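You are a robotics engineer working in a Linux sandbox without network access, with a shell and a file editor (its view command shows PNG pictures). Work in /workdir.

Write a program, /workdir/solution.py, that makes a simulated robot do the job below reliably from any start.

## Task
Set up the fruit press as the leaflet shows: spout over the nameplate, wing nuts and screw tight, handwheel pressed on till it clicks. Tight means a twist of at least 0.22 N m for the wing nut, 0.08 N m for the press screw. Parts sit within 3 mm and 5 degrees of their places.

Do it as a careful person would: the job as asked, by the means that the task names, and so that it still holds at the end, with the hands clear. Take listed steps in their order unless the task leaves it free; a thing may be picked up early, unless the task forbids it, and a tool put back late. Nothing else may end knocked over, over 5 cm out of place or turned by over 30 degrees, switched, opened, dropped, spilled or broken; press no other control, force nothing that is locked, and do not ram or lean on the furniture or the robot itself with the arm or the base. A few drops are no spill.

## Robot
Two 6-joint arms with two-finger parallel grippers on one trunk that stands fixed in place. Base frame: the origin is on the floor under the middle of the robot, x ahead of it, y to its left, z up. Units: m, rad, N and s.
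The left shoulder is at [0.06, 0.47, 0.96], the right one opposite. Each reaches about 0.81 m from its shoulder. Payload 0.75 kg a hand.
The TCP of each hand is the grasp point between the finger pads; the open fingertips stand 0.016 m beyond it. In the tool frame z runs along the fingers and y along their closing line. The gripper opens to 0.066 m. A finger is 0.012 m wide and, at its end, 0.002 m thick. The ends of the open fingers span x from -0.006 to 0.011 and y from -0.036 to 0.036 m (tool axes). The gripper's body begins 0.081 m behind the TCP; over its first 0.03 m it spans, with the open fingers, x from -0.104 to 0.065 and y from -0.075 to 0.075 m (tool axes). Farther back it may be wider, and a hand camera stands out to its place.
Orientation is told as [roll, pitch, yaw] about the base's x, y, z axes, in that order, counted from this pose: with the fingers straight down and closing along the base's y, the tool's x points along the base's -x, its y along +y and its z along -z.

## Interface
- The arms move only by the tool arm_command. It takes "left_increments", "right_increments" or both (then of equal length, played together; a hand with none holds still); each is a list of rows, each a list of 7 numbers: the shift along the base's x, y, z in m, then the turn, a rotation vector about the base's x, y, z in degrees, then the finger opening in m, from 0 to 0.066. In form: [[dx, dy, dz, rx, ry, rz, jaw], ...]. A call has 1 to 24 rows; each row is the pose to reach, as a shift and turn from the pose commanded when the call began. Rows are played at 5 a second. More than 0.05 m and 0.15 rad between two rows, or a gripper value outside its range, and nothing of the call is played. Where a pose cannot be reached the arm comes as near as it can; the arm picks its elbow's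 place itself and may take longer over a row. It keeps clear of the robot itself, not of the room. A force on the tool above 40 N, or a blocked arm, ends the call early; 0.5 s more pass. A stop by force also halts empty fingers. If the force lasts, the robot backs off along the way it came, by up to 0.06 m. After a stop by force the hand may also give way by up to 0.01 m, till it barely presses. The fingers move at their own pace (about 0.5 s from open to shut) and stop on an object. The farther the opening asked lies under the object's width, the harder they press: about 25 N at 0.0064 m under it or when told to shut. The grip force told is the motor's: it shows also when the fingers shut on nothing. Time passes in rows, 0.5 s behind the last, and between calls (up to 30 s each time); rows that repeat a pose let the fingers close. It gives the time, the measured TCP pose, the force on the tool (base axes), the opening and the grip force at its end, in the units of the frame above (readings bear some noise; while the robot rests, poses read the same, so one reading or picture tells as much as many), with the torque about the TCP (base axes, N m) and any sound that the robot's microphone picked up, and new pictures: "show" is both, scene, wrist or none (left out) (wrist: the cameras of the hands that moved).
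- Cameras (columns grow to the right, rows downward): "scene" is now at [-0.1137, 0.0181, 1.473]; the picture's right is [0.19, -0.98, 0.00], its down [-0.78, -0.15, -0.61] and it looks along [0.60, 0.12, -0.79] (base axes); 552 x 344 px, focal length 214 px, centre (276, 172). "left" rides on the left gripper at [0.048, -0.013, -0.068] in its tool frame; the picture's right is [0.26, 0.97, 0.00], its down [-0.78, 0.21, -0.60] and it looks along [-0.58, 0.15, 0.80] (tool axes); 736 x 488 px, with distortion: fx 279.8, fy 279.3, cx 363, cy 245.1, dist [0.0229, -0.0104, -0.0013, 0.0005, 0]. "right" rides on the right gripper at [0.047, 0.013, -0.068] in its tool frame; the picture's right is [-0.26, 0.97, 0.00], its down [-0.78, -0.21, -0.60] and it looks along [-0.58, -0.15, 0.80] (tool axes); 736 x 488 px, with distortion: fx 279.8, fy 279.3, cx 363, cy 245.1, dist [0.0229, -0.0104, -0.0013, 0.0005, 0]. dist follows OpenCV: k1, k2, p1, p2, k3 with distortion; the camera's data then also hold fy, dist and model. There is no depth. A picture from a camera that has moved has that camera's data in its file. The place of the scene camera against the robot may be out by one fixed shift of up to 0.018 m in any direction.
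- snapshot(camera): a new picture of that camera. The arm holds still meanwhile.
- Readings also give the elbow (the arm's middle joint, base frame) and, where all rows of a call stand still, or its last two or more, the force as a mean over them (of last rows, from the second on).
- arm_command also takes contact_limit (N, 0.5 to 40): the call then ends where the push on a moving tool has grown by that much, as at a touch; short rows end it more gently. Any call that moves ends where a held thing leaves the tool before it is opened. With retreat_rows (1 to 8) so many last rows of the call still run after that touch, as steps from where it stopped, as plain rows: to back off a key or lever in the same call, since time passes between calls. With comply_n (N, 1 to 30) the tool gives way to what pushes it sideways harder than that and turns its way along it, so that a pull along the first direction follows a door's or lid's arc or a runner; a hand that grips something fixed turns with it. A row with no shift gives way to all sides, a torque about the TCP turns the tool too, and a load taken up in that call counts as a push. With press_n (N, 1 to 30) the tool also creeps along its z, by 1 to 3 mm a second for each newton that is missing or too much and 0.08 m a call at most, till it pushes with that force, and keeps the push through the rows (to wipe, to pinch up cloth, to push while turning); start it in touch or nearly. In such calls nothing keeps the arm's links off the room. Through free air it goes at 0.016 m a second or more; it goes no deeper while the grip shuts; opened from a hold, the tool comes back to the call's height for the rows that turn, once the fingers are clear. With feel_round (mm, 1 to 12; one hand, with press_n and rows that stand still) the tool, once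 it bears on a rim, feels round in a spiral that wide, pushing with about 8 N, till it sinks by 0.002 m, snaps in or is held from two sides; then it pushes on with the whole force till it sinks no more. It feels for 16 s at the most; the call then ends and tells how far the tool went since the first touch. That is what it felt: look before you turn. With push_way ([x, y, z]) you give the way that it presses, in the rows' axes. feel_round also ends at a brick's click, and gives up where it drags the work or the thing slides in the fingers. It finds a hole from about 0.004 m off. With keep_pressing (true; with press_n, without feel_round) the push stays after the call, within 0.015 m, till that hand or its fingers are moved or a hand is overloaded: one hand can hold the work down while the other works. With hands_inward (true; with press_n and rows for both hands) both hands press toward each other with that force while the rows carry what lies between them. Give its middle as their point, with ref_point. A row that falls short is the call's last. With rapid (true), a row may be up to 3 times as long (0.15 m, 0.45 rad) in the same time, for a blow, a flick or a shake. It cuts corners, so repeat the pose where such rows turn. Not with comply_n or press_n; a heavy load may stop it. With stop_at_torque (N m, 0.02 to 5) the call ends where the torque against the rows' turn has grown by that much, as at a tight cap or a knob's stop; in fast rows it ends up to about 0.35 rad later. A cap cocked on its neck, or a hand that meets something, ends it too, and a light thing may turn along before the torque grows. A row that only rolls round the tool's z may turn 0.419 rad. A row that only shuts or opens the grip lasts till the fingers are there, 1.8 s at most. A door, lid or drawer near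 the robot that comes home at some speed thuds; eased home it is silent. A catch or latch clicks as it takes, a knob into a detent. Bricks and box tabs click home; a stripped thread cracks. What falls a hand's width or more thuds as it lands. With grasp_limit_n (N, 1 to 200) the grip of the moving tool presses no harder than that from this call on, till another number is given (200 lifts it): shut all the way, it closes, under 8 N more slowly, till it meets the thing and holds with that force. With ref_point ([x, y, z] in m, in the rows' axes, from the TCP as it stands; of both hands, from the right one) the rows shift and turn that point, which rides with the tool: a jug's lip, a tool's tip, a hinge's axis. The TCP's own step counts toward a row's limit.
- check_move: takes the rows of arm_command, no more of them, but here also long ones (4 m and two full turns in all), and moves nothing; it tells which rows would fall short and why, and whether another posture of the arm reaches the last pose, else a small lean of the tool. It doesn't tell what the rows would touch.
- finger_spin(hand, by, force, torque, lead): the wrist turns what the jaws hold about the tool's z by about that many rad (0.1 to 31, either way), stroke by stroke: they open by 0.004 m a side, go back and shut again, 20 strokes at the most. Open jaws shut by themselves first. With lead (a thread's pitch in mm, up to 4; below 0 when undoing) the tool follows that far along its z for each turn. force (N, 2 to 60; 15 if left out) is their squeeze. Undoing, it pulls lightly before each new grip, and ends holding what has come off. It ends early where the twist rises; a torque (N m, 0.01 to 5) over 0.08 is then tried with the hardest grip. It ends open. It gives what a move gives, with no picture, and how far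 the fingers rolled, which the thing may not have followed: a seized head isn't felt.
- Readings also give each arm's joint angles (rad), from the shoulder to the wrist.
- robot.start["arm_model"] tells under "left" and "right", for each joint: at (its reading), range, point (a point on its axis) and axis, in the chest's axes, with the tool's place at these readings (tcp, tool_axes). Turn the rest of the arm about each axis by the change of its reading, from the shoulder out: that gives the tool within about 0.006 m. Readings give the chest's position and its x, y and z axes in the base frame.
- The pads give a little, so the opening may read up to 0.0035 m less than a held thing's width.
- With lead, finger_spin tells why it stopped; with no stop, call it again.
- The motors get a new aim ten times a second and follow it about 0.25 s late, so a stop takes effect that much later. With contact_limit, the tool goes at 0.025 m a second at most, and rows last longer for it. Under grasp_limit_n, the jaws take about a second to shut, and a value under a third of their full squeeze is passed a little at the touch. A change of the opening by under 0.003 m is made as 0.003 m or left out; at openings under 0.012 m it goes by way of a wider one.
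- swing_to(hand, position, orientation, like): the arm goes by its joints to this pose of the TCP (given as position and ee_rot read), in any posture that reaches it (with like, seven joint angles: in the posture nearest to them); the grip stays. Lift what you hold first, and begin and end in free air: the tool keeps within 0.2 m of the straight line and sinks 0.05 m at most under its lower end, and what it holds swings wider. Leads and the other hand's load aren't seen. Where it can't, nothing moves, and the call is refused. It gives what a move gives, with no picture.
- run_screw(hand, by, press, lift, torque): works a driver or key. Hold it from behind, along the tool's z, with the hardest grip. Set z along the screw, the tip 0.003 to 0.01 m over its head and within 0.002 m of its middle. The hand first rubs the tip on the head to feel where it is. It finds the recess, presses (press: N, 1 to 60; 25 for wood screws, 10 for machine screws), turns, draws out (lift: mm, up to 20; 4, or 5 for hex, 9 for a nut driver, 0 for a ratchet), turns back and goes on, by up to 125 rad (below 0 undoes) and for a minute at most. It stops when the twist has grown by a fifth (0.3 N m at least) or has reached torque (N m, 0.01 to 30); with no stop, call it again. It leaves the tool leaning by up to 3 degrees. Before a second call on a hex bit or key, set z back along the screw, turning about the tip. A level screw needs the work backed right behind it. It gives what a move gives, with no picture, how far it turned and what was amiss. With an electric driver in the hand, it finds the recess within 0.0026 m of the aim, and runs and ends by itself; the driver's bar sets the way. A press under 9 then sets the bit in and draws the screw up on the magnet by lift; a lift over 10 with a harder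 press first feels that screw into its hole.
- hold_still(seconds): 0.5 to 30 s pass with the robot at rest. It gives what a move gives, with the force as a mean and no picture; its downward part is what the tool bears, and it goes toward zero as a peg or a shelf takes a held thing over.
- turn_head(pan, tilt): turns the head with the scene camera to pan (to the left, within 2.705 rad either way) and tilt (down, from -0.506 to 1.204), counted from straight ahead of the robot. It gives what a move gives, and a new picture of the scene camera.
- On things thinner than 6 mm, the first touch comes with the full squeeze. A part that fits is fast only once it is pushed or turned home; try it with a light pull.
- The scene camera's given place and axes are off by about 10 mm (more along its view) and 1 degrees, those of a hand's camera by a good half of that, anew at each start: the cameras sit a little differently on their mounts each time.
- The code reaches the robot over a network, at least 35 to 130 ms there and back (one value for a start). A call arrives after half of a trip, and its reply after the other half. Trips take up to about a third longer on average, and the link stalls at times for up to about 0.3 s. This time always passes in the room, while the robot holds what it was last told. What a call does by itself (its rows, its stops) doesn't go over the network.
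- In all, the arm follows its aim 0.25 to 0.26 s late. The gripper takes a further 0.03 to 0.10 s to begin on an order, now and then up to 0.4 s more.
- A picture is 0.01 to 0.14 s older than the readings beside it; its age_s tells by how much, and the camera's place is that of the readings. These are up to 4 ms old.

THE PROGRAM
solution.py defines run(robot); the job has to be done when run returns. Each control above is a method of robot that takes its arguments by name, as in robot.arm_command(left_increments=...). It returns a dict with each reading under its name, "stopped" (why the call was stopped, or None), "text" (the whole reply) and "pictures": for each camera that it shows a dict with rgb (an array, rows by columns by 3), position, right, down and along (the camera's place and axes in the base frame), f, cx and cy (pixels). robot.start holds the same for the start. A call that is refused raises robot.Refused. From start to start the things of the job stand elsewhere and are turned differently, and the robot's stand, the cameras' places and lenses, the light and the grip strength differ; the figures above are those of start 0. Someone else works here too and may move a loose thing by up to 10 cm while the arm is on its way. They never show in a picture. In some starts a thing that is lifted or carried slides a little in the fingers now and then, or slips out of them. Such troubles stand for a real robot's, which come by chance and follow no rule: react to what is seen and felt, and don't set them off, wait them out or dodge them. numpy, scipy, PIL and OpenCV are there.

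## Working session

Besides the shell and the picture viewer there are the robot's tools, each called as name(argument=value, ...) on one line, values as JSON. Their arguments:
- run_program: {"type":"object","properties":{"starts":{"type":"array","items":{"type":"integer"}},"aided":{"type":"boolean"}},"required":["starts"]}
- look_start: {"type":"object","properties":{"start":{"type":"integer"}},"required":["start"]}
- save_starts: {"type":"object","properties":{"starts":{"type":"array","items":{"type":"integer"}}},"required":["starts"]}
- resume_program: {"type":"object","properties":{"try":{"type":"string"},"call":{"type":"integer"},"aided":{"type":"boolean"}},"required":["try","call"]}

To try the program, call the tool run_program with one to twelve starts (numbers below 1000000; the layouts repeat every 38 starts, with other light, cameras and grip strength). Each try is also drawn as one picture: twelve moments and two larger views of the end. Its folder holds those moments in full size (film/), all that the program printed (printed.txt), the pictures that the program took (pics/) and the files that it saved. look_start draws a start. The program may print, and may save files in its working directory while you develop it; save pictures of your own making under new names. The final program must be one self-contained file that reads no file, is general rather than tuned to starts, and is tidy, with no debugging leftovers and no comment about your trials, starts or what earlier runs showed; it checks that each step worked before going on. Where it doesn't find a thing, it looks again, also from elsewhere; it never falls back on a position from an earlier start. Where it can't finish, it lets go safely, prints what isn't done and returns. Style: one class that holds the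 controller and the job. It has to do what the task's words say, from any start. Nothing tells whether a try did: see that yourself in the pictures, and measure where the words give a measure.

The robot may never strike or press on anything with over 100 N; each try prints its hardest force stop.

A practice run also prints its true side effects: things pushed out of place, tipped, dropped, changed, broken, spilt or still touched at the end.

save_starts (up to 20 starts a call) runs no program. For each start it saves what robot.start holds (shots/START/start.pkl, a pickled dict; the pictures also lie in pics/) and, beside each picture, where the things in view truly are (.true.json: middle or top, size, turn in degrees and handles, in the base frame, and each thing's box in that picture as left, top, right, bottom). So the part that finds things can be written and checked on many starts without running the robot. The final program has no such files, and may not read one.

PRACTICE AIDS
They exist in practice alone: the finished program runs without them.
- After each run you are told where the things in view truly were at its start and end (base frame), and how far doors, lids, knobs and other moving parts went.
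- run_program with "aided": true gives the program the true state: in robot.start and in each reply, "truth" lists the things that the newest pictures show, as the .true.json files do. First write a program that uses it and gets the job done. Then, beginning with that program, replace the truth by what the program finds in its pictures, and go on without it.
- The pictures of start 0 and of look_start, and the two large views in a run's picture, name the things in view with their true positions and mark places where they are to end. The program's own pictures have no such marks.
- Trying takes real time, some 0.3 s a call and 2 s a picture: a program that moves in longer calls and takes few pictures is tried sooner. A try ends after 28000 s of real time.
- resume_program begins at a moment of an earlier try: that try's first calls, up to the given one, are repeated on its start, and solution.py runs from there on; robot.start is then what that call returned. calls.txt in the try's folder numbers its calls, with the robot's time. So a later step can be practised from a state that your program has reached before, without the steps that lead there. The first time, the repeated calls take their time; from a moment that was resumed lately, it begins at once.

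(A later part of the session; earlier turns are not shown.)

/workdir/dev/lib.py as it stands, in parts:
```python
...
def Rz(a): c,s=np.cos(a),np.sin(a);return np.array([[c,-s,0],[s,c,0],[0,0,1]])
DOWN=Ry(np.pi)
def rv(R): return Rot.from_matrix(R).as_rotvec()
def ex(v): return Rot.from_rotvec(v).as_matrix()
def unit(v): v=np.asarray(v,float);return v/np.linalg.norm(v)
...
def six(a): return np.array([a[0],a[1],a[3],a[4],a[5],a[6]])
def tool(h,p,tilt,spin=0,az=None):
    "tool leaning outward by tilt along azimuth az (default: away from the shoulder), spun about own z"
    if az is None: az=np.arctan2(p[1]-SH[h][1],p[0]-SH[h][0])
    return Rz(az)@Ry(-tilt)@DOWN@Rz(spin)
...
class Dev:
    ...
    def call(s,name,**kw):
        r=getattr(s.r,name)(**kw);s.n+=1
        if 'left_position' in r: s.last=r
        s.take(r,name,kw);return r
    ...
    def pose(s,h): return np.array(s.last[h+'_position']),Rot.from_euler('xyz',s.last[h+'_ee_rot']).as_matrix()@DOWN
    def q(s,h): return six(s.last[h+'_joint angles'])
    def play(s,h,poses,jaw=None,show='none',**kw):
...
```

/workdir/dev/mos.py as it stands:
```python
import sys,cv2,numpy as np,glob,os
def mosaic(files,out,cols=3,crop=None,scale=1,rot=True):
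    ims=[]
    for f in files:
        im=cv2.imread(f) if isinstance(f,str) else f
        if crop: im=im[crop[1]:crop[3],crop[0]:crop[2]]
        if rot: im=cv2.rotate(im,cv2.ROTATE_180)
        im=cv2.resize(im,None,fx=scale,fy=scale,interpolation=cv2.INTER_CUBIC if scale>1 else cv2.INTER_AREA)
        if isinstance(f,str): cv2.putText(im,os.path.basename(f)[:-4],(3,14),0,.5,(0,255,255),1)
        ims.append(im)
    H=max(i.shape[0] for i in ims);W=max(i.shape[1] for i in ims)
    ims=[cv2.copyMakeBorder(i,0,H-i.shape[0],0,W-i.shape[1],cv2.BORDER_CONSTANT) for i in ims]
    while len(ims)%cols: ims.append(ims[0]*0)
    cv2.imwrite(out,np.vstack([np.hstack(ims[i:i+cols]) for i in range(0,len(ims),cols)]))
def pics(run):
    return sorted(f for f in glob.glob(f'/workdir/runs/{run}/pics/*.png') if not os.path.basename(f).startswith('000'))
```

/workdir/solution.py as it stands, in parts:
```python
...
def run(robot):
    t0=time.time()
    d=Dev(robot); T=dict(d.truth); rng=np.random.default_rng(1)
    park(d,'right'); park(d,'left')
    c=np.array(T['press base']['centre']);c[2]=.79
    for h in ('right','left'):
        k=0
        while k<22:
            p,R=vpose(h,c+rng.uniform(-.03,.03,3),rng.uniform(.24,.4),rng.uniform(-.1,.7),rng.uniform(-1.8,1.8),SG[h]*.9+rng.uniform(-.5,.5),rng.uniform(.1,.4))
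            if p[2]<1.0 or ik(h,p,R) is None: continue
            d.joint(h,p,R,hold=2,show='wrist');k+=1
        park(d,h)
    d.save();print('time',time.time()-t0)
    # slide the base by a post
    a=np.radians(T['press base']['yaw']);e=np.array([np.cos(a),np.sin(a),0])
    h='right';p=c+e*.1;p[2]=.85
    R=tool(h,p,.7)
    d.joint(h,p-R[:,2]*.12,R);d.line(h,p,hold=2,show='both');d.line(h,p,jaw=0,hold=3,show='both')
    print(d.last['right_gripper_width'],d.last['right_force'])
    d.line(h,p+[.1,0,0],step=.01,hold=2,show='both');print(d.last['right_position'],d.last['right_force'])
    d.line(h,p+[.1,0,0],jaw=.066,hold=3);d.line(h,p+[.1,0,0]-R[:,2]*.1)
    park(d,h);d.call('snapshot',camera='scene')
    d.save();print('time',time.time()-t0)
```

View /workdir/dev/v.png

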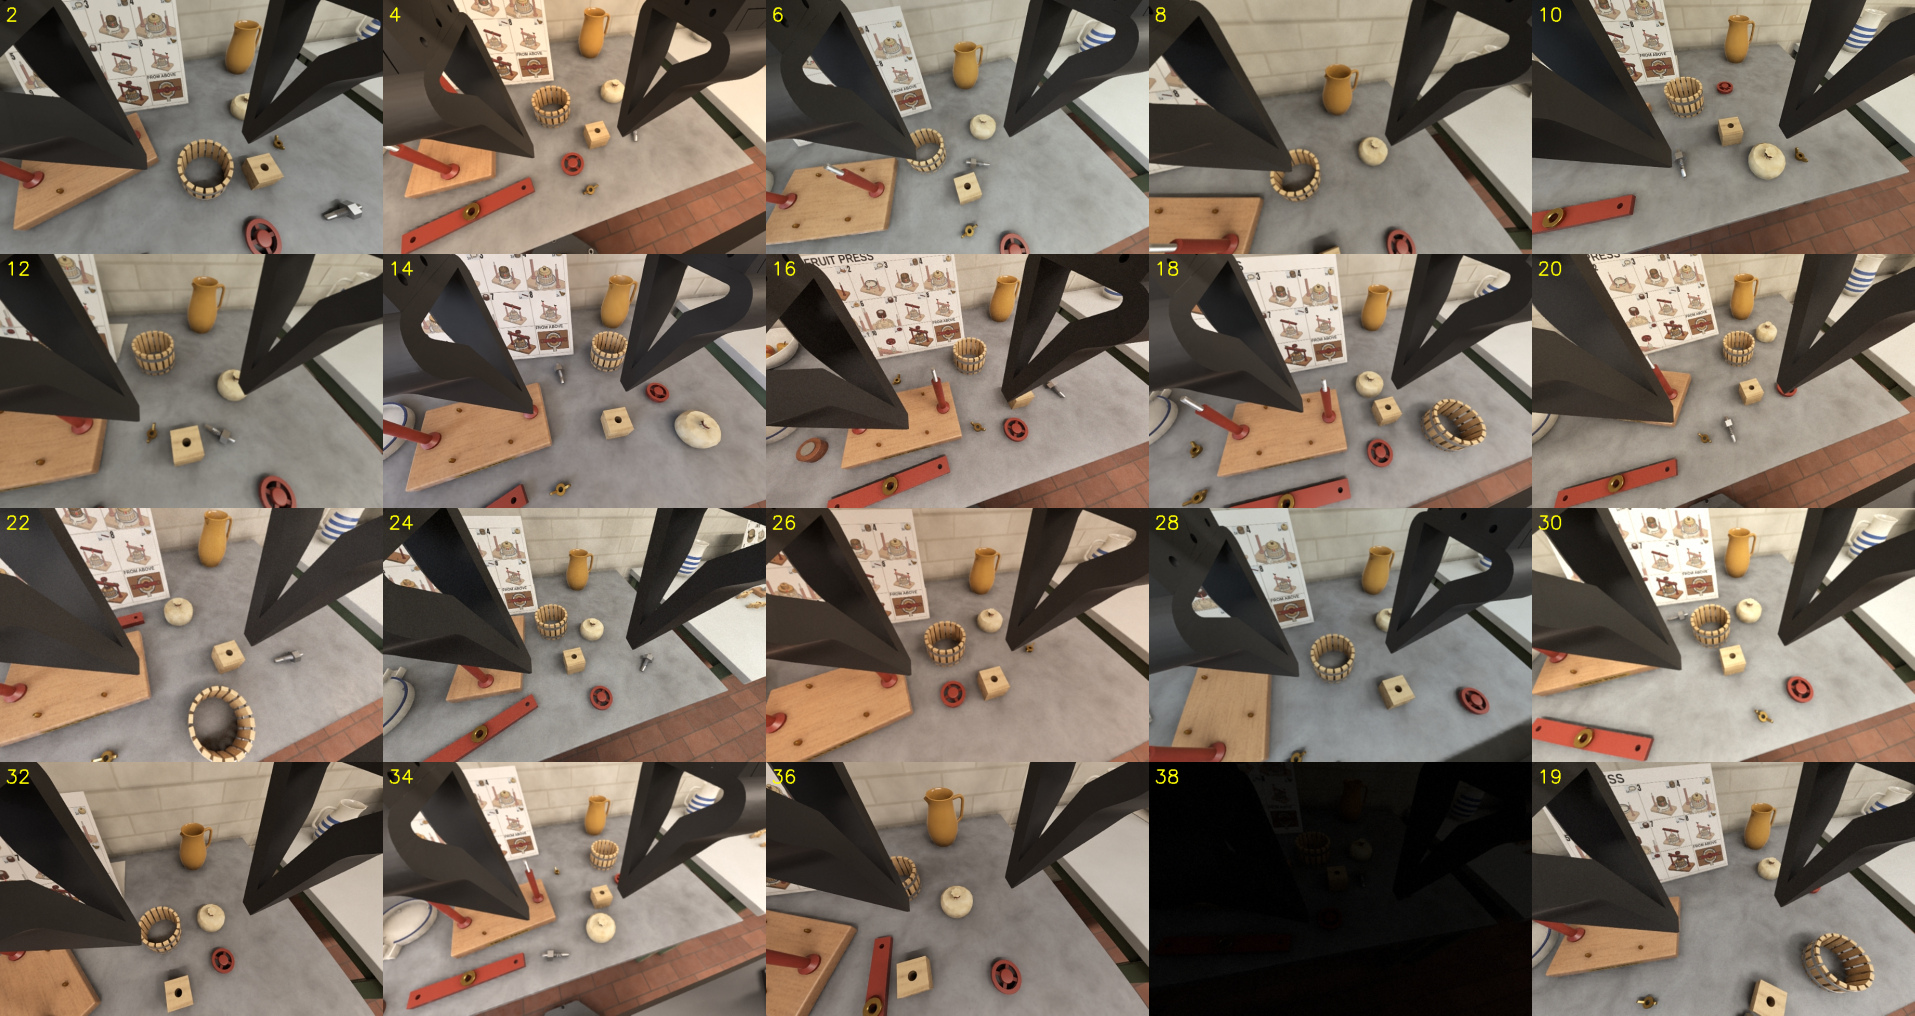

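```bash
cd /workdir; python3 - <<'E'
import pickle,numpy as np,cv2,glob
for s in range(40):
    st=pickle.load(open(f'/workdir/shots/{s}/start.pkl','rb'))
    print(s,' '.join(f"{c[0]}:{st['pictures'][c]['rgb'].mean():.0f}/{cv2.Laplacian(cv2.GaussianBlur(st['pictures'][c]['rgb'][:,:,1].astype(np.float32),(0,0),.8),-1).std():.1f}" for c in ('scene','left','right')),end=' | ' if s%4<3 else '\n')
for r in ('006_start8','007_start18'):
    print([ (int(im.mean()),round(float(cv2.Laplacian(cv2.GaussianBlur(im[:,:,1].astype(np.float32),(0,0),.8),-1).std()),1)) for im in map(cv2.imread,sorted(glob.glob(f'runs/{r}/pics/*.png')))])
st=pickle.load(open(f'/workdir/shots/38/start.pkl','rb'));print({k:v for k,v in st['pictures']['right'].items() if k!='rgb'}); print(st['text'][-200:])
E
```

```text
0 s:112/11.0 l:94/6.9 r:100/6.1 | 1 s:123/12.3 l:94/5.4 r:105/5.8 | 2 s:103/8.2 l:105/7.4 r:105/6.3 | 3 s:132/10.7 l:117/4.3 r:126/8.0
4 s:112/7.3 l:97/6.0 r:116/6.1 | 5 s:124/9.5 l:122/4.7 r:129/5.0 | 6 s:108/11.3 l:106/5.4 r:121/6.0 | 7 s:104/8.2 l:92/6.0 r:115/5.4
8 s:107/10.8 l:96/4.3 r:107/4.0 | 9 s:98/8.9 l:132/9.1 r:131/5.5 | 10 s:116/9.4 l:114/5.9 r:103/7.2 | 11 s:116/9.5 l:109/5.7 r:114/6.5
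12 s:103/7.0 l:98/5.8 r:106/3.7 | 13 s:112/9.4 l:103/4.1 r:115/6.5 | 14 s:109/11.3 l:109/6.3 r:114/7.6 | 15 s:104/10.5 l:101/7.4 r:115/3.9
16 s:120/10.8 l:121/6.7 r:116/8.7 | 17 s:100/8.1 l:110/4.9 r:122/4.5 | 18 s:101/10.0 l:110/5.7 r:118/6.5 | 19 s:129/11.8 l:105/5.9 r:115/6.9
20 s:136/7.4 l:115/5.0 r:118/7.5 | 21 s:120/8.6 l:105/6.4 r:116/8.0 | 22 s:150/12.9 l:124/7.4 r:123/5.8 | 23 s:111/11.3 l:90/4.8 r:119/8.3
24 s:99/9.9 l:101/6.1 r:114/7.3 | 25 s:102/9.5 l:98/6.9 r:113/6.1 | 26 s:128/11.4 l:112/5.6 r:117/5.1 | 27 s:129/8.8 l:126/3.7 r:121/5.7
28 s:101/11.6 l:115/4.8 r:105/4.6 | 29 s:98/7.7 l:100/5.3 r:112/6.5 | 30 s:156/11.0 l:111/7.2 r:143/5.8 | 31 s:115/11.0 l:93/5.0 r:127/6.4
32 s:106/10.2 l:104/5.4 r:106/6.0 | 33 s:133/12.0 l:143/5.7 r:121/5.7 | 34 s:127/10.1 l:121/7.1 r:124/5.0 | 35 s:104/10.4 l:84/4.5 r:108/4.8
36 s:87/8.7 l:103/7.1 r:101/5.1 | 37 s:125/8.3 l:111/5.9 r:132/6.3 | 38 s:115/7.6 l:87/5.1 r:5/1.2 | 39 s:115/11.4 l:111/5.5 r:103/8.4
[(95, 4.3), (107, 4.0), (106, 10.8), (111, 5.2), (100, 5.4), (108, 6.0), (115, 5.4), (112, 6.1), (110, 6.2), (110, 4.6), (111, 5.6), (100, 5.6), (108, 5.2), (117, 6.6), (99, 6.1), (100, 4.0), (103, 4.5), (85, 2.4), (90, 2.9), (75, 3.1), (81, 4.1), (75, 3.2), (89, 4.2), (82, 3.9), (90, 4.0), (85, 4.0), (99, 2.9), (95, 3.1), (98, 3.0), (93, 3.6), (88, 3.5), (93, 4.2), (74, 2.9), (71, 3.5), (67, 2.9), (68, 3.0), (89, 4.6), (86, 4.6), (99, 4.9), (94, 4.9), (104, 4.9)]
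[(110, 5.7), (117, 6.5), (101, 10.0), (105, 6.9), (126, 7.2), (110, 6.5), (99, 6.5), (125, 7.6), (104, 6.1), (106, 6.7), (106, 6.8), (125, 6.8), (110, 6.2), (124, 6.7), (109, 7.0), (112, 6.1), (111, 6.5), (99, 5.8), (115, 6.6), (105, 6.4), (114, 6.9), (104, 5.9), (111, 7.3), (107, 6.3), (100, 5.8), (104, 5.3), (127, 6.8), (114, 6.7), (118, 5.6), (111, 6.0), (119, 6.1), (107, 5.6), (120, 5.7), (128, 6.6), (106, 6.2), (129, 6.3), (110, 5.4), (112, 6.5), (118, 6.2), (109, 5.8), (122, 6.0), (119, 6.1), (122, 6.0), (107, 5.3), (120, 6.2), (123, 6.1), (108, 6.2), (107, 6.6), (109, 9.4), (105, 6.4), (109, 9.4), (98, 6.2), (110, 9.1), (111, 9.5)]
{'position': array([ 0.2784, -0.121 ,  1.0564]), 'right': array([ 0.2529,  0.9674, -0.0125]), 'down': array([ 0.7829, -0.197 ,  0.5902]), 'along': array([ 0.5685, -0.159 , -0.8071]), 'f': 279.8, 'cx': 363.0, 'cy': 245.1, 'fy': 279.3, 'dist': array([ 0.0229, -0.0104, -0.0013,  0.0005,  0.    ]), 'model': 'radial', 'age_s': 0.028}
1.466, 0.003, 1.431, 0.895]
right_elbow: [0.143, -0.365, 1.2349]
chest position: [0.0002, 0.0002, 0.9599]
chest axes: [[1.0, 0.0, 0.0], [0.0, 1.0, 0.0], [0.0, 0.0, 1.0]]
head pan, tilt: [0.129, 0.724]
```

```bash
cd /workdir; cat > dev/vis.py <<'E'
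from lib import *
import cv2
def frame(R=None,p=(0,0,0)):
    T=np.eye(4)
    if R is not None: T[:3,:3]=R
    T[:3,3]=p;return T
def inv(T): return frame(T[:3,:3].T,-T[:3,:3].T@T[:3,3])
def apply(T,P): return np.asarray(P)@T[:3,:3].T+T[:3,3]
def step(x): return frame(ex(x[3:6]),x[:3])
def diff(T): return np.r_[T[:3,3],rv(T[:3,:3])]
class Shape:
    def __init__(s,gap=.002): s.gap=gap;s.P=[];s.D=[];s.cones=[];s.solids=[];s.tag=[];s.name=0
    def line(s,a,b,T=np.eye(4),n=None):
        a,b=apply(T,[a,b]);n=n or max(2,int(np.linalg.norm(b-a)/s.gap));t=(np.arange(n)+1)/(n+1)
        s.P.append(a+t[:,None]*(b-a));s.D.append(np.tile(unit(b-a),(n,1)))
    def ring(s,r,z,at=(0,0),arc=(0,2*np.pi),n=None):
        n=n or max(16,int(r*(arc[1]-arc[0])/s.gap));a=arc[0]+(np.arange(n)+.5)/n*(arc[1]-arc[0]);c,sn=np.cos(a),np.sin(a)
        s.P.append(np.c_[at[0]+r*c,at[1]+r*sn,z+0*a]);s.D.append(np.c_[-sn,c,0*a])
    def cone(s,r0,z0,r1,z1,at=(0,0),limb=True,solid=True,n=None):
        if limb: s.cones.append((r0,z0,r1,z1,at,n or max(2,int(abs(z1-z0)/s.gap))))
        if not solid: return
        a=np.arange(16)*np.pi/8;k=(r1-r0)/(z1-z0);f=np.cos(np.pi/16)
        N=np.c_[np.cos(a),np.sin(a),-k*f+0*a];d=N[:,:2]@at+f*(r0-k*z0)
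        L=np.linalg.norm(N,axis=1)
        s.solids.append(np.r_[np.c_[N/L[:,None],d/L],[[0,0,1,z1],[0,0,-1,-z0]]])
    def prism(s,o,z0,z1,T=np.eye(4),edges='tbv',n=None):
        o=np.array(o,float);nx=np.roll(o,-1,0);e=nx-o;N=np.c_[e[:,1],-e[:,0],0*e[:,0]];N/=np.linalg.norm(N,axis=1)[:,None]
        pl=np.r_[np.c_[N,(N[:,:2]*o).sum(1)],[[0,0,1,z1],[0,0,-1,-z0]]]
        Nw=pl[:,:3]@T[:3,:3].T;s.solids.append(np.c_[Nw,pl[:,3]+Nw@T[:3,3]])
        for a,b in zip(o,nx):
            if 't' in edges: s.line([*a,z1],[*b,z1],T,n)
            if 'b' in edges: s.line([*a,z0],[*b,z0],T,n)
            if 'v' in edges: s.line([*a,z0],[*a,z1],T,n)
    def done(s):
        s.P=np.vstack(s.P);s.D=np.vstack(s.D)
        m=max([len(x) for x in s.solids]+[1])
        s.S=np.array([np.r_[x,np.repeat(x[-1:],m-len(x),0)] for x in s.solids]).reshape(-1,m,4);return s
    def hides(s,P,eye,margin=-.0002):
        if not len(s.S): return np.zeros(len(P),bool)
        N=s.S[...,:3].reshape(-1,3);d=s.S[...,3].ravel()+margin
        a=(P@N.T-d).astype(np.float32);b=((eye-P)@N.T).astype(np.float32)
        t=-a/np.where(np.abs(b)<1e-9,1e-9,b);sh=(len(P),)+s.S.shape[:2]
        lo=np.where(b<0,t,0).reshape(sh).max(2);hi=np.where(b>=0,t,1).reshape(sh).min(2)
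        return (np.maximum(lo,0)<np.minimum(hi,1)).any(1)
    def contour(s,eye):
        P,D=[s.P],[s.D]
        for r0,z0,r1,z1,at,n in s.cones:
            e=eye[:2]-at;k=(r1-r0)/(z1-z0);c=(r0+k*(eye[2]-z0))/max(np.hypot(*e),1e-9)
            for sg in(1,-1):
                a=np.arctan2(e[1],e[0])+sg*np.arccos(np.clip(c,-1,1));u=np.array([np.cos(a),np.sin(a)])
                A=np.r_[at+r0*u,z0];B=np.r_[at+r1*u,z1];t=(np.arange(n)+1)/(n+1)
                P.append(A+t[:,None]*(B-A)+(0 if abs(c)<1 else np.nan));D.append(np.tile(unit(B-A),(n,1)))
        return np.vstack(P),np.vstack(D)
class View:
    def __init__(s,pic,rgb=None):
        s.rgb=pic['rgb'] if rgb is None else rgb
        s.f=np.array([pic['f'],pic.get('fy',pic['f'])]);s.c=np.array([pic['cx'],pic['cy']]);s.k=np.array(pic.get('dist',np.zeros(5)))
        U,_,V=np.linalg.svd(np.array([pic['right'],pic['down'],pic['along']]).T);s.T=frame(U@V,pic['position'])
        im=s.rgb.astype(np.float32);R,G,B=cv2.split(im)
        s.F=cv2.GaussianBlur(cv2.merge([(R+G+B)/3,(R-G)*1.2,((R+G)/2-B)*1.2]),(0,0),.6)
        s.free=np.ones(im.shape[:2],np.uint8)
    def proj(s,C):
        z=np.maximum(C[...,2],1e-4);x=C[...,0]/z;y=C[...,1]/z;r=np.minimum(x*x+y*y,3.);k=s.k;g=1+r*(k[0]+r*(k[1]+r*k[4]))
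        return np.stack([x*g+2*k[2]*x*y+k[3]*(r+2*x*x),y*g+k[2]*(r+2*y*y)+2*k[3]*x*y],-1)*s.f+s.c
    def ray(s,uv):
        K=np.array([[s.f[0],0,s.c[0]],[0,s.f[1],s.c[1]],[0,0,1]])
        x=cv2.undistortPoints(np.array(uv,float).reshape(-1,1,2),K,s.k.astype(float)).reshape(-1,2);return np.c_[x,np.ones(len(x))]
    def at(s,im,uv): return cv2.remap(im,uv[...,0].astype(np.float32),uv[...,1].astype(np.float32),cv2.INTER_LINEAR,borderMode=cv2.BORDER_REPLICATE)
    def outline(s,shape,M,others=()):
        "M: shape->camera. returns indices, local points, pixels, normals"
        eye=inv(M)[:3,3];P,D=shape.contour(eye);i=np.flatnonzero(np.isfinite(P[:,0]));C=apply(M,P[i]);uv=s.proj(C)
        H,W=s.free.shape;ok=(C[:,2]>.01)&(uv[:,0]>3)&(uv[:,0]<W-4)&(uv[:,1]>3)&(uv[:,1]<H-4);i=i[ok];uv=uv[ok]
        ok=s.free[uv[:,1].round().astype(int),uv[:,0].round().astype(int)]>0;i=i[ok]
        i=i[~shape.hides(P[i],eye)]
        for o,Mo in others:
            X=inv(Mo);i=i[~o.hides(apply(X@M,P[i]),X[:3,3],.0007)]
        uv=s.proj(apply(M,P[i]));t=s.proj(apply(M,P[i]+D[i]*1e-4))-uv;t/=np.linalg.norm(t,axis=1)[:,None]+1e-12
        return i,P[i],uv,np.c_[-t[:,1],t[:,0]]
    def edges(s,uv,n,reach):
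        o=np.arange(-reach-1,reach+1.01,.5);t=np.c_[n[:,1],-n[:,0]]
        X=uv[:,None]+o[None,:,None]*n[:,None]
        prof=sum(s.at(s.F,X+k*t[:,None]) for k in(-1,0,1))/3
        g=np.linalg.norm(prof[:,2:]-prof[:,:-2],axis=2);o=o[1:-1]
        m=g[:,1:-1];peak=(m>=g[:,:-2])&(m>g[:,2:])
        sc=peak*np.minimum(m,20+.2*m)*np.exp(-.5*(o[1:-1]/(.7*reach))**2);j=sc.argmax(1);r=np.arange(len(j))
        a,b,c=g[r,j],g[r,j+1],g[r,j+2]
        return o[j+1]+.25*(a-c)/np.minimum(a-2*b+c,-1e-6)*peak[r,j],b*peak[r,j]
def refine(v,shape,M,reaches=(8,6,4,3,2,2),sig=np.array([.02]*3+[.1]*3),others=()):
    M0=M
    for L in reaches:
        i,P,uv,n=v.outline(shape,M,others)
        if len(P)<8: return M,0,None
        off,g=v.edges(uv,n,L);tg=uv+off[:,None]*n;w0=np.clip((g-2)/8,0,1)
        for _ in range(4):
            u=v.proj(apply(M,P));r=((tg-u)*n).sum(1)
            J=np.stack([((v.proj(apply(M@step(e*1e-5),P))-u)*n).sum(1)/1e-5 for e in np.eye(6)],1)
            w=w0/(1+(r/(.22*L))**2)**2 if _ else w0/(1+(r/(.5*L))**2)
            H=(J.T*w)@J+np.diag(1/sig**2);M=M@step(np.linalg.solve(H,(J.T*w)@r-diff(inv(M0)@M)/sig**2))
    r=((tg-v.proj(apply(M,P)))*n).sum(1)
    return M,float(np.mean(w0*(np.abs(r)<.8))),(i,tg,n,w,r,H)
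def shift_search(v,shape,M,R,others=(),stride=2):
    i,P,uv,n=v.outline(shape,M,others)
    if len(P)<8: return M,0
    k=max(1,len(P)//250);uv=uv[::k];n=n[::k]
    if not hasattr(v,'G'):
        F=cv2.GaussianBlur(v.F,(0,0),1.);gx=cv2.Sobel(F,-1,1,0)/8;gy=cv2.Sobel(F,-1,0,1)/8
        a,b,c=(gx*gx).sum(2),(gx*gy).sum(2),(gy*gy).sum(2);v.G=np.dstack([a-c,2*b])/(a+c+25)[...,None]*v.free[...,None]
    d=np.mgrid[-R:R+1:stride,-R:R+1:stride].reshape(2,-1).T
    g=v.at(v.G,uv[None]+d[:,None]);sc=(g*np.c_[n[:,0]**2-n[:,1]**2,2*n[:,0]*n[:,1]]).sum(2).mean(1);j=sc.argmax()
    c=uv.mean(0);a,b=v.ray([c,c+d[j]]);a,b=unit(a),unit(b)
    return frame(ex(np.cross(a,b)))@M,sc[j]
def draw(v,items,scale=2,box=None):
    im=cv2.resize(v.rgb[:,:,::-1],None,fx=scale,fy=scale,interpolation=cv2.INTER_CUBIC);U=[]
    for sh,M in items:
        i,P,uv,n=v.outline(sh,M);U.append(uv)
        for u in uv: cv2.circle(im,tuple(((u+.5)*scale*8-4).astype(int)),6,(0,255,0),-1,cv2.LINE_AA,3)
    if box:
        U=np.vstack(U)
        c=((U.min(0)+U.max(0))/2*scale).astype(int) if len(U) else np.array([300,200])
        im=cv2.getRectSubPix(im,box,tuple(map(float,c)))
    return im
def load(run):
    L=pickle.load(open(f'/workdir/runs/{run}/log.pkl','rb'));out=[]
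    for n,name,kw,r,pics,cmd in L:
        for c,p in pics.items():
            v=View(p,cv2.imread(f'/workdir/runs/{run}/im{n:03d}_{c}.png')[:,:,::-1].copy());v.n=n;v.cam=c;v.r=r;v.cmd=cmd
            if c!='scene':
                v.q=six(r[c+'_joint angles']);v.tool=frame(Rot.from_euler('xyz',r[c+'_ee_rot']).as_matrix()@DOWN,r[c+'_position']);v.jaw=r[c+'_gripper_width']
            out.append(v)
    return out,L
def rect(a,b): return [(-a,-b),(a,-b),(a,b),(-a,b)]
E
cat > dev/shapes0.py <<'E'
from vis import *
BASE=dict(a=.129,b=.079,t=.018,px=.1,pr=.009,ph=.15,sr=.004,sh=.186,fr=.016,f1=.021,f2=.027,fr2=.009,kx=.053,ky=.053,kr=.004,kh=.025)
def base(d):
    s=Shape(.004);s.prism(rect(d['a'],d['b']),0,d['t'],edges='t',n=40)
    for x in(-d['px'],d['px']):
        at=np.array([x,0]);s.cone(d['pr'],d['f2'],d['pr'],d['ph'],at,n=30);s.ring(d['pr'],d['ph'],at,n=16)
        s.cone(d['sr'],d['ph'],d['sr'],d['sh']-.002,at,n=12);s.ring(d['sr']*.85,d['sh'],at,n=12)
        s.cone(d['fr'],d['t'],d['fr'],d['f1'],at,limb=False);s.ring(d['fr'],d['f1'],at,n=24);s.ring(d['fr'],d['t'],at,n=24)
    for i in(-1,1):
        for j in(-1,1):
            at=np.array([i*d['kx'],j*d['ky']]);s.cone(d['kr'],d['t'],d['kr'],d['kh'],at,n=4);s.ring(d['kr'],d['t'],at,n=10)
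    return s.done()
E
cat > dev/t1.py <<'E'
import sys;sys.path.insert(0,'/workdir/dev')
from shapes0 import *;from mos import *
V,L=load('007_start18');V=[v for v in V if v.cam!='scene' and 0<v.n<=50]
B=frame(Rz(np.radians(-95)),[.426,-.032,.74]);sh=base(BASE);ims=[];out=[]
for v in V:
    dark=(cv2.GaussianBlur(v.rgb.max(2),(0,0),1.5)<62).astype(np.uint8);v.free=1-cv2.dilate(cv2.morphologyEx(dark,cv2.MORPH_OPEN,np.ones((9,9))),np.ones((7,7)))
    best=None
    for a in(-.08,-.04,0,.04,.08):
        M0=inv(v.T)@B;M0=inv(v.T)@v.tool@frame(Rz(a))@inv(v.tool)@B
        M,s=shift_search(v,sh,M0,30);M,q,info=refine(v,sh,M)
        if best is None or q>best[1]: best=(M,q)
    M,q=best;Tt=B@inv(M)@inv(v.T)@v.tool;e=diff(inv(v.tool)@Tt)
    print(v.n,v.cam,round(q,2),(e[:3]*1e3).round(1),np.degrees(e[3:]).round(1),v.q.round(2));ims.append(draw(v,[(sh,M)],1,(460,340)));out.append(M)
pickle.dump(out,open('/workdir/dev/t1.pkl','wb'))
mosaic(ims[::4][:12],'/workdir/dev/v.png',4)
E
time python3 dev/t1.py
```

```text
5 right 0.73 [7.9 7.2 8.7] [ 0.1 -0.1  1.3] [ 0.85  0.44  0.92  0.08  1.66 -0.65]
6 right 0.66 [6.6 3.7 8.6] [ 0.1 -1.   1.1] [ 0.93  0.48  0.92 -0.04  1.58  1.26]
7 right 0.71 [4.  0.8 6.8] [-0.3 -0.9  0.9] [ 1.08  0.14  1.67 -0.35  0.92  2.36]
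8 right 0.7 [10.5  7.4  9.4] [-0.1 -0.1  1. ] [ 0.68 -0.02  1.84  0.28  1.01 -0.95]
9 right 0.62 [8.3 7.1 7.4] [ 0.3 -0.1  1.2] [ 1.    0.47  1.07 -0.1   1.38  0.02]
10 right 0.75 [ 8.6 11.4  9.1] [-0.5 -0.6  1.3] [ 0.65  0.34  1.25  0.21  1.37 -2.  ]
11 right 0.68 [7.3 5.9 9.7] [ 0.3 -0.4  1.2] [ 0.95  0.44  1.07  0.    1.6  -0.07]
12 right 0.67 [8.6 8.2 8.9] [-0.  -0.1  1.1] [ 0.88  0.07  1.67 -0.01  1.11 -0.61]
13 right 0.63 [10.   0.2  8.2] [ 0.1 -0.6  0.9] [ 0.83 -0.11  1.92  0.15  0.76  0.58]
14 right 0.69 [8.4 1.3 9.4] [ 0. -1.  1.] [ 0.96  0.1   1.51 -0.01  1.2   1.02]
15 right 0.7 [ 8.2 -0.1  8.4] [ 0.1 -0.8  1.1] [0.72 0.24 1.2  0.26 1.34 0.62]
16 right 0.67 [6.9 7.1 9.3] [ 0.2 -0.1  1.3] [ 0.95  0.5   0.97 -0.01  1.58 -0.59]
17 right 0.66 [3.2 1.9 9. ] [-0.2 -0.6  0.9] [ 0.9   0.29  1.41 -0.06  1.2   1.58]
18 right 0.67 [7.5 7.4 6.7] [-0.1  0.2  1. ] [ 1.09 -0.15  1.96 -0.3   0.94  0.1 ]
19 right 0.7 [ 5.3 12.6  7.9] [-0.5 -0.1  1. ] [ 0.84 -0.08  1.95 -0.03  0.74 -1.53]
20 right 0.69 [11.2  4.4  8.1] [ 0.2 -1.   1. ] [ 1.1   0.13  1.4  -0.26  1.28  0.96]
21 right 0.71 [5.2 6.5 9.1] [ 0.3 -1.   1.4] [ 1.03  0.79  0.48 -0.03  1.81  1.34]
22 right 0.67 [7.8 5.7 7.9] [ 0.5 -0.5  1.3] [0.88 0.5  1.04 0.01 1.42 0.42]
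23 right 0.63 [9.7 1.5 7.8] [-0.  -0.8  0.8] [ 1.22 -0.15  1.98 -0.5   0.86  1.49]
24 right 0.73 [6.4 5.6 8. ] [-0.1  0.   1.3] [ 0.88  0.6   0.73  0.02  1.77 -0.58]
25 right 0.77 [5.3 5.1 9.7] [ 0.2 -1.2  1.4] [1.09 0.6  0.63 0.01 1.73 1.48]
26 right 0.81 [5.2 7.4 9. ] [-0.4  0.1  1.4] [ 0.8   0.51  0.96  0.02  1.62 -1.51]
29 left 0.67 [1.8 5.9 9.5] [ 1.3 -1.2 -2. ] [0.85 0.51 1.09 0.17 1.21 1.17]
30 left 0.65 [1.1 5.3 7.2] [-0.  -1.5 -1.9] [0.76 0.08 1.77 0.4  0.82 0.35]
31 left 0.7 [-8.1 -3.2  3. ] [-0.8 -1.  -2.4] [ 1.17  0.08  1.53 -0.24  1.15 -0.18]
32 left 0.68 [4.  6.3 6.4] [ 1.5 -0.7 -2. ] [ 0.96 -0.08  1.74  0.03  0.87  1.37]
33 left 0.72 [-2.9 -1.9 10.4] [-0.6 -1.9 -2.6] [ 1.04  0.54  0.79 -0.01  1.76  0.2 ]
34 left 0.59 [2.1 0.5 9.9] [ 0.5 -1.9 -2.6] [0.93 0.78 0.42 0.06 1.77 0.74]
35 left 0.7 [7.1 4.8 9. ] [ 1.7 -1.1 -2.3] [ 1.14  0.57  0.86 -0.09  1.43  1.6 ]
36 left 0.59 [7.9 2.9 2.5] [ 1.7  0.2 -2.3] [ 1.34  0.18  1.54 -0.55  1.11  1.92]
37 left 0.62 [4.3 3.6 8. ] [ 1.1 -1.5 -1.9] [0.97 0.35 1.34 0.04 1.   0.93]
38 left 0.66 [-9.3 -3.2  4.2] [-1.7 -1.4 -2.1] [ 1.18  0.01  1.78 -0.43  0.97 -0.63]
39 left 0.69 [4.2 1.8 8.6] [ 1.3 -1.5 -2.1] [ 1.1   0.44  1.07 -0.09  1.4   1.14]
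40 left 0.64 [5.1 7.2 6.6] [ 1.7 -0.4 -1.8] [ 1.09 -0.07  1.87 -0.02  0.68  1.52]
41 left 0.69 [-3.  -1.3  9.6] [-2.   0.3 -2. ] [ 0.78  0.24  1.49  0.28  1.06 -1.56]
42 left 0.62 [2.6 0.9 6.6] [ 0.  -1.7 -1.9] [0.86 0.08 1.66 0.15 0.89 0.34]
43 left 0.68 [6.7 7.7 8.1] [ 1.7 -0.4 -2.3] [ 1.14  0.61  0.79 -0.14  1.4   1.9 ]
44 left 0.67 [-0.1 10.   8. ] [ 0.9 -1.5 -1.8] [ 0.67 -0.02  1.79  0.49  0.95  0.8 ]
45 left 0.68 [-1.1 -0.2 10.9] [-0.3 -2.  -2.5] [0.94 0.41 1.03 0.05 1.56 0.28]
46 left 0.69 [4.2 2.  9.8] [ 1.  -1.6 -2.3] [ 1.06  0.68  0.52 -0.02  1.73  1.12]
47 left 0.64 [3.9 9.6 5.8] [ 1.7  0.2 -1.9] [ 1.01  0.04  1.72 -0.06  0.72  1.85]
48 left 0.74 [1.3 4.  6.4] [-0.9 -1.3 -2.1] [ 0.71 -0.12  2.01  0.49  0.83 -0.21]
49 left 0.69 [-0.  -2.7 10.2] [-0.2 -2.  -2.6] [ 1.09  0.62  0.54 -0.03  1.85  0.42]
50 left 0.71 [-0.1 -5.1 10.6] [-2.2  0.1 -2.1] [ 0.74  0.06  1.81  0.46  0.81 -1.79]
real	0m12.314s
user	0m11.825s
sys	0m0.699s
```

View /workdir/dev/v.png

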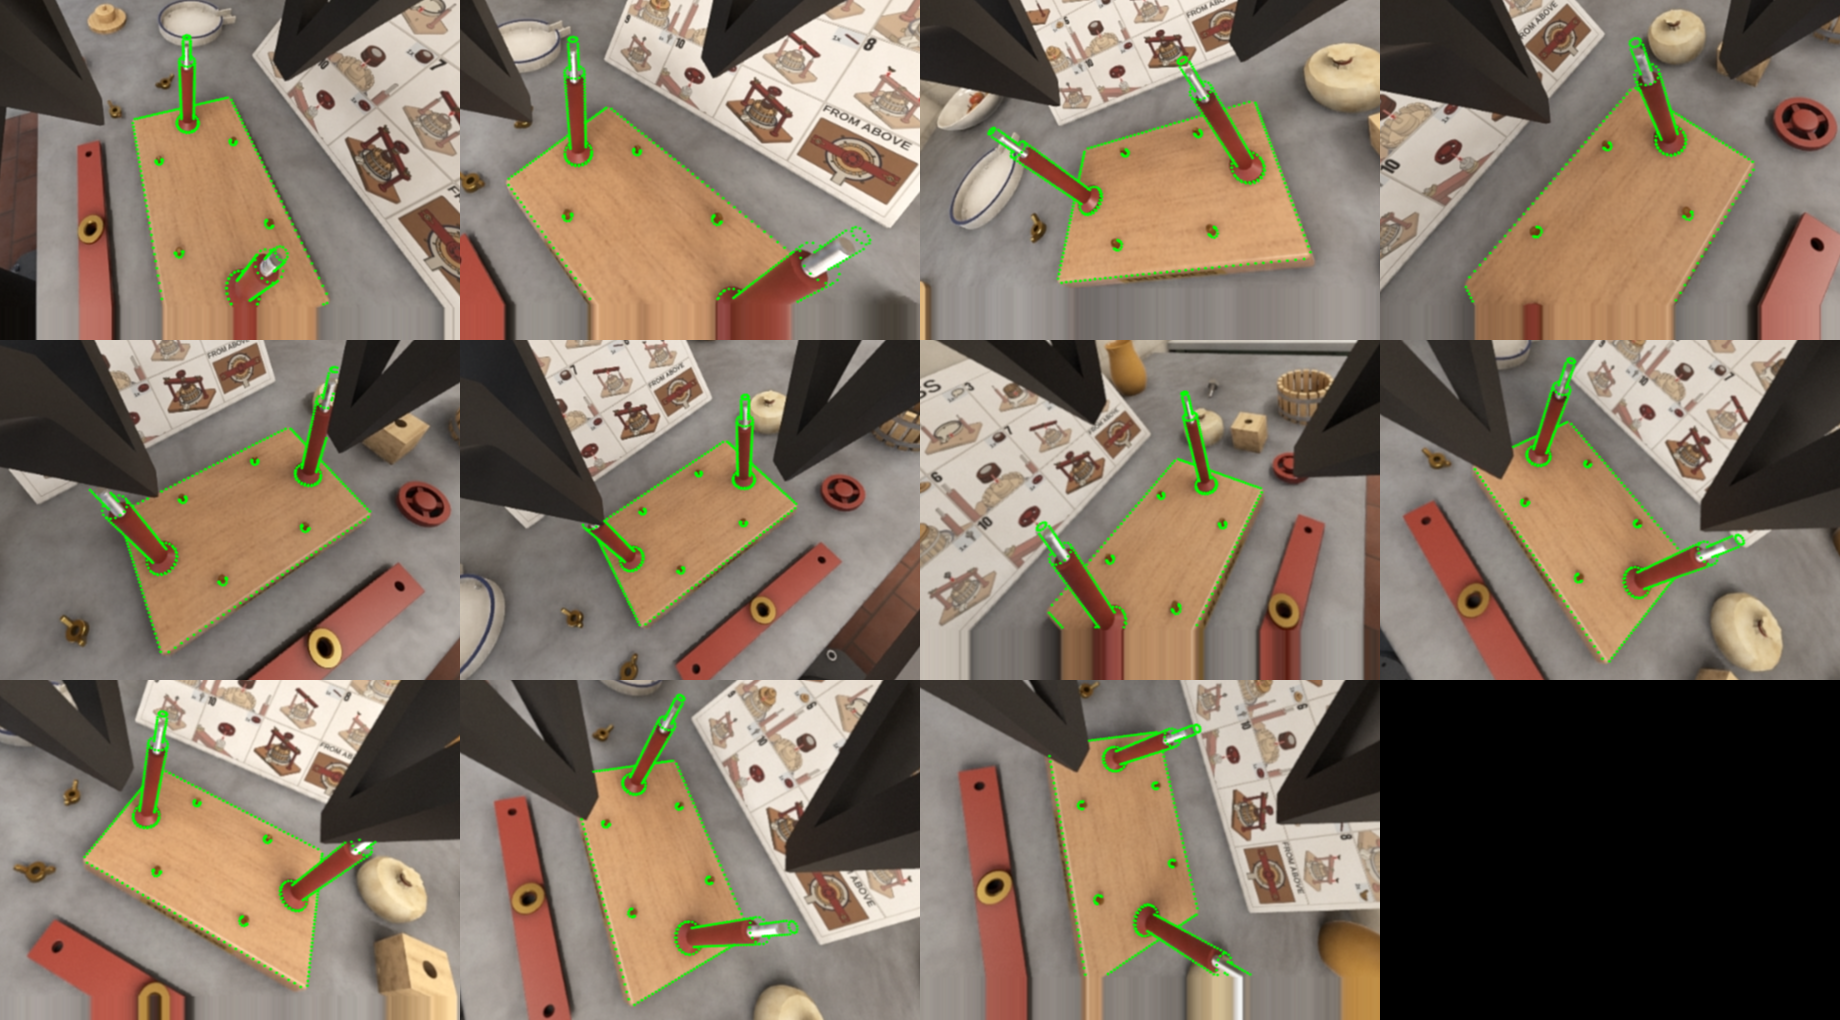

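```bash
cd /workdir; python3 - <<'E'
import sys;sys.path.insert(0,'/workdir/dev')
from mos import *
def C(f,x,y,w=120,h=120): 
    im=cv2.imread('/workdir/runs/'+f)[::-1,::-1];return cv2.resize(cv2.getRectSubPix(np.ascontiguousarray(im),(w,h),(x,y)),(480,480),interpolation=cv2.INTER_CUBIC)
mosaic([C('007_start18/im054_right.png',410,410),C('007_start18/im054_right.png',230,450,60,60),C('007_start18/im054_right.png',352,70),C('007_start18/im054_right.png',500,370),
C('006_start8/pics/077_right.png',405,325,100,100),C('006_start8/pics/073_right.png',525,320,100,100),C('006_start8/pics/081_left.png',280,410),C('007_start18/im044_left.png',400,400,240,240)],'/workdir/dev/v.png',4,rot=False)
E
```

```text
(no output)
```

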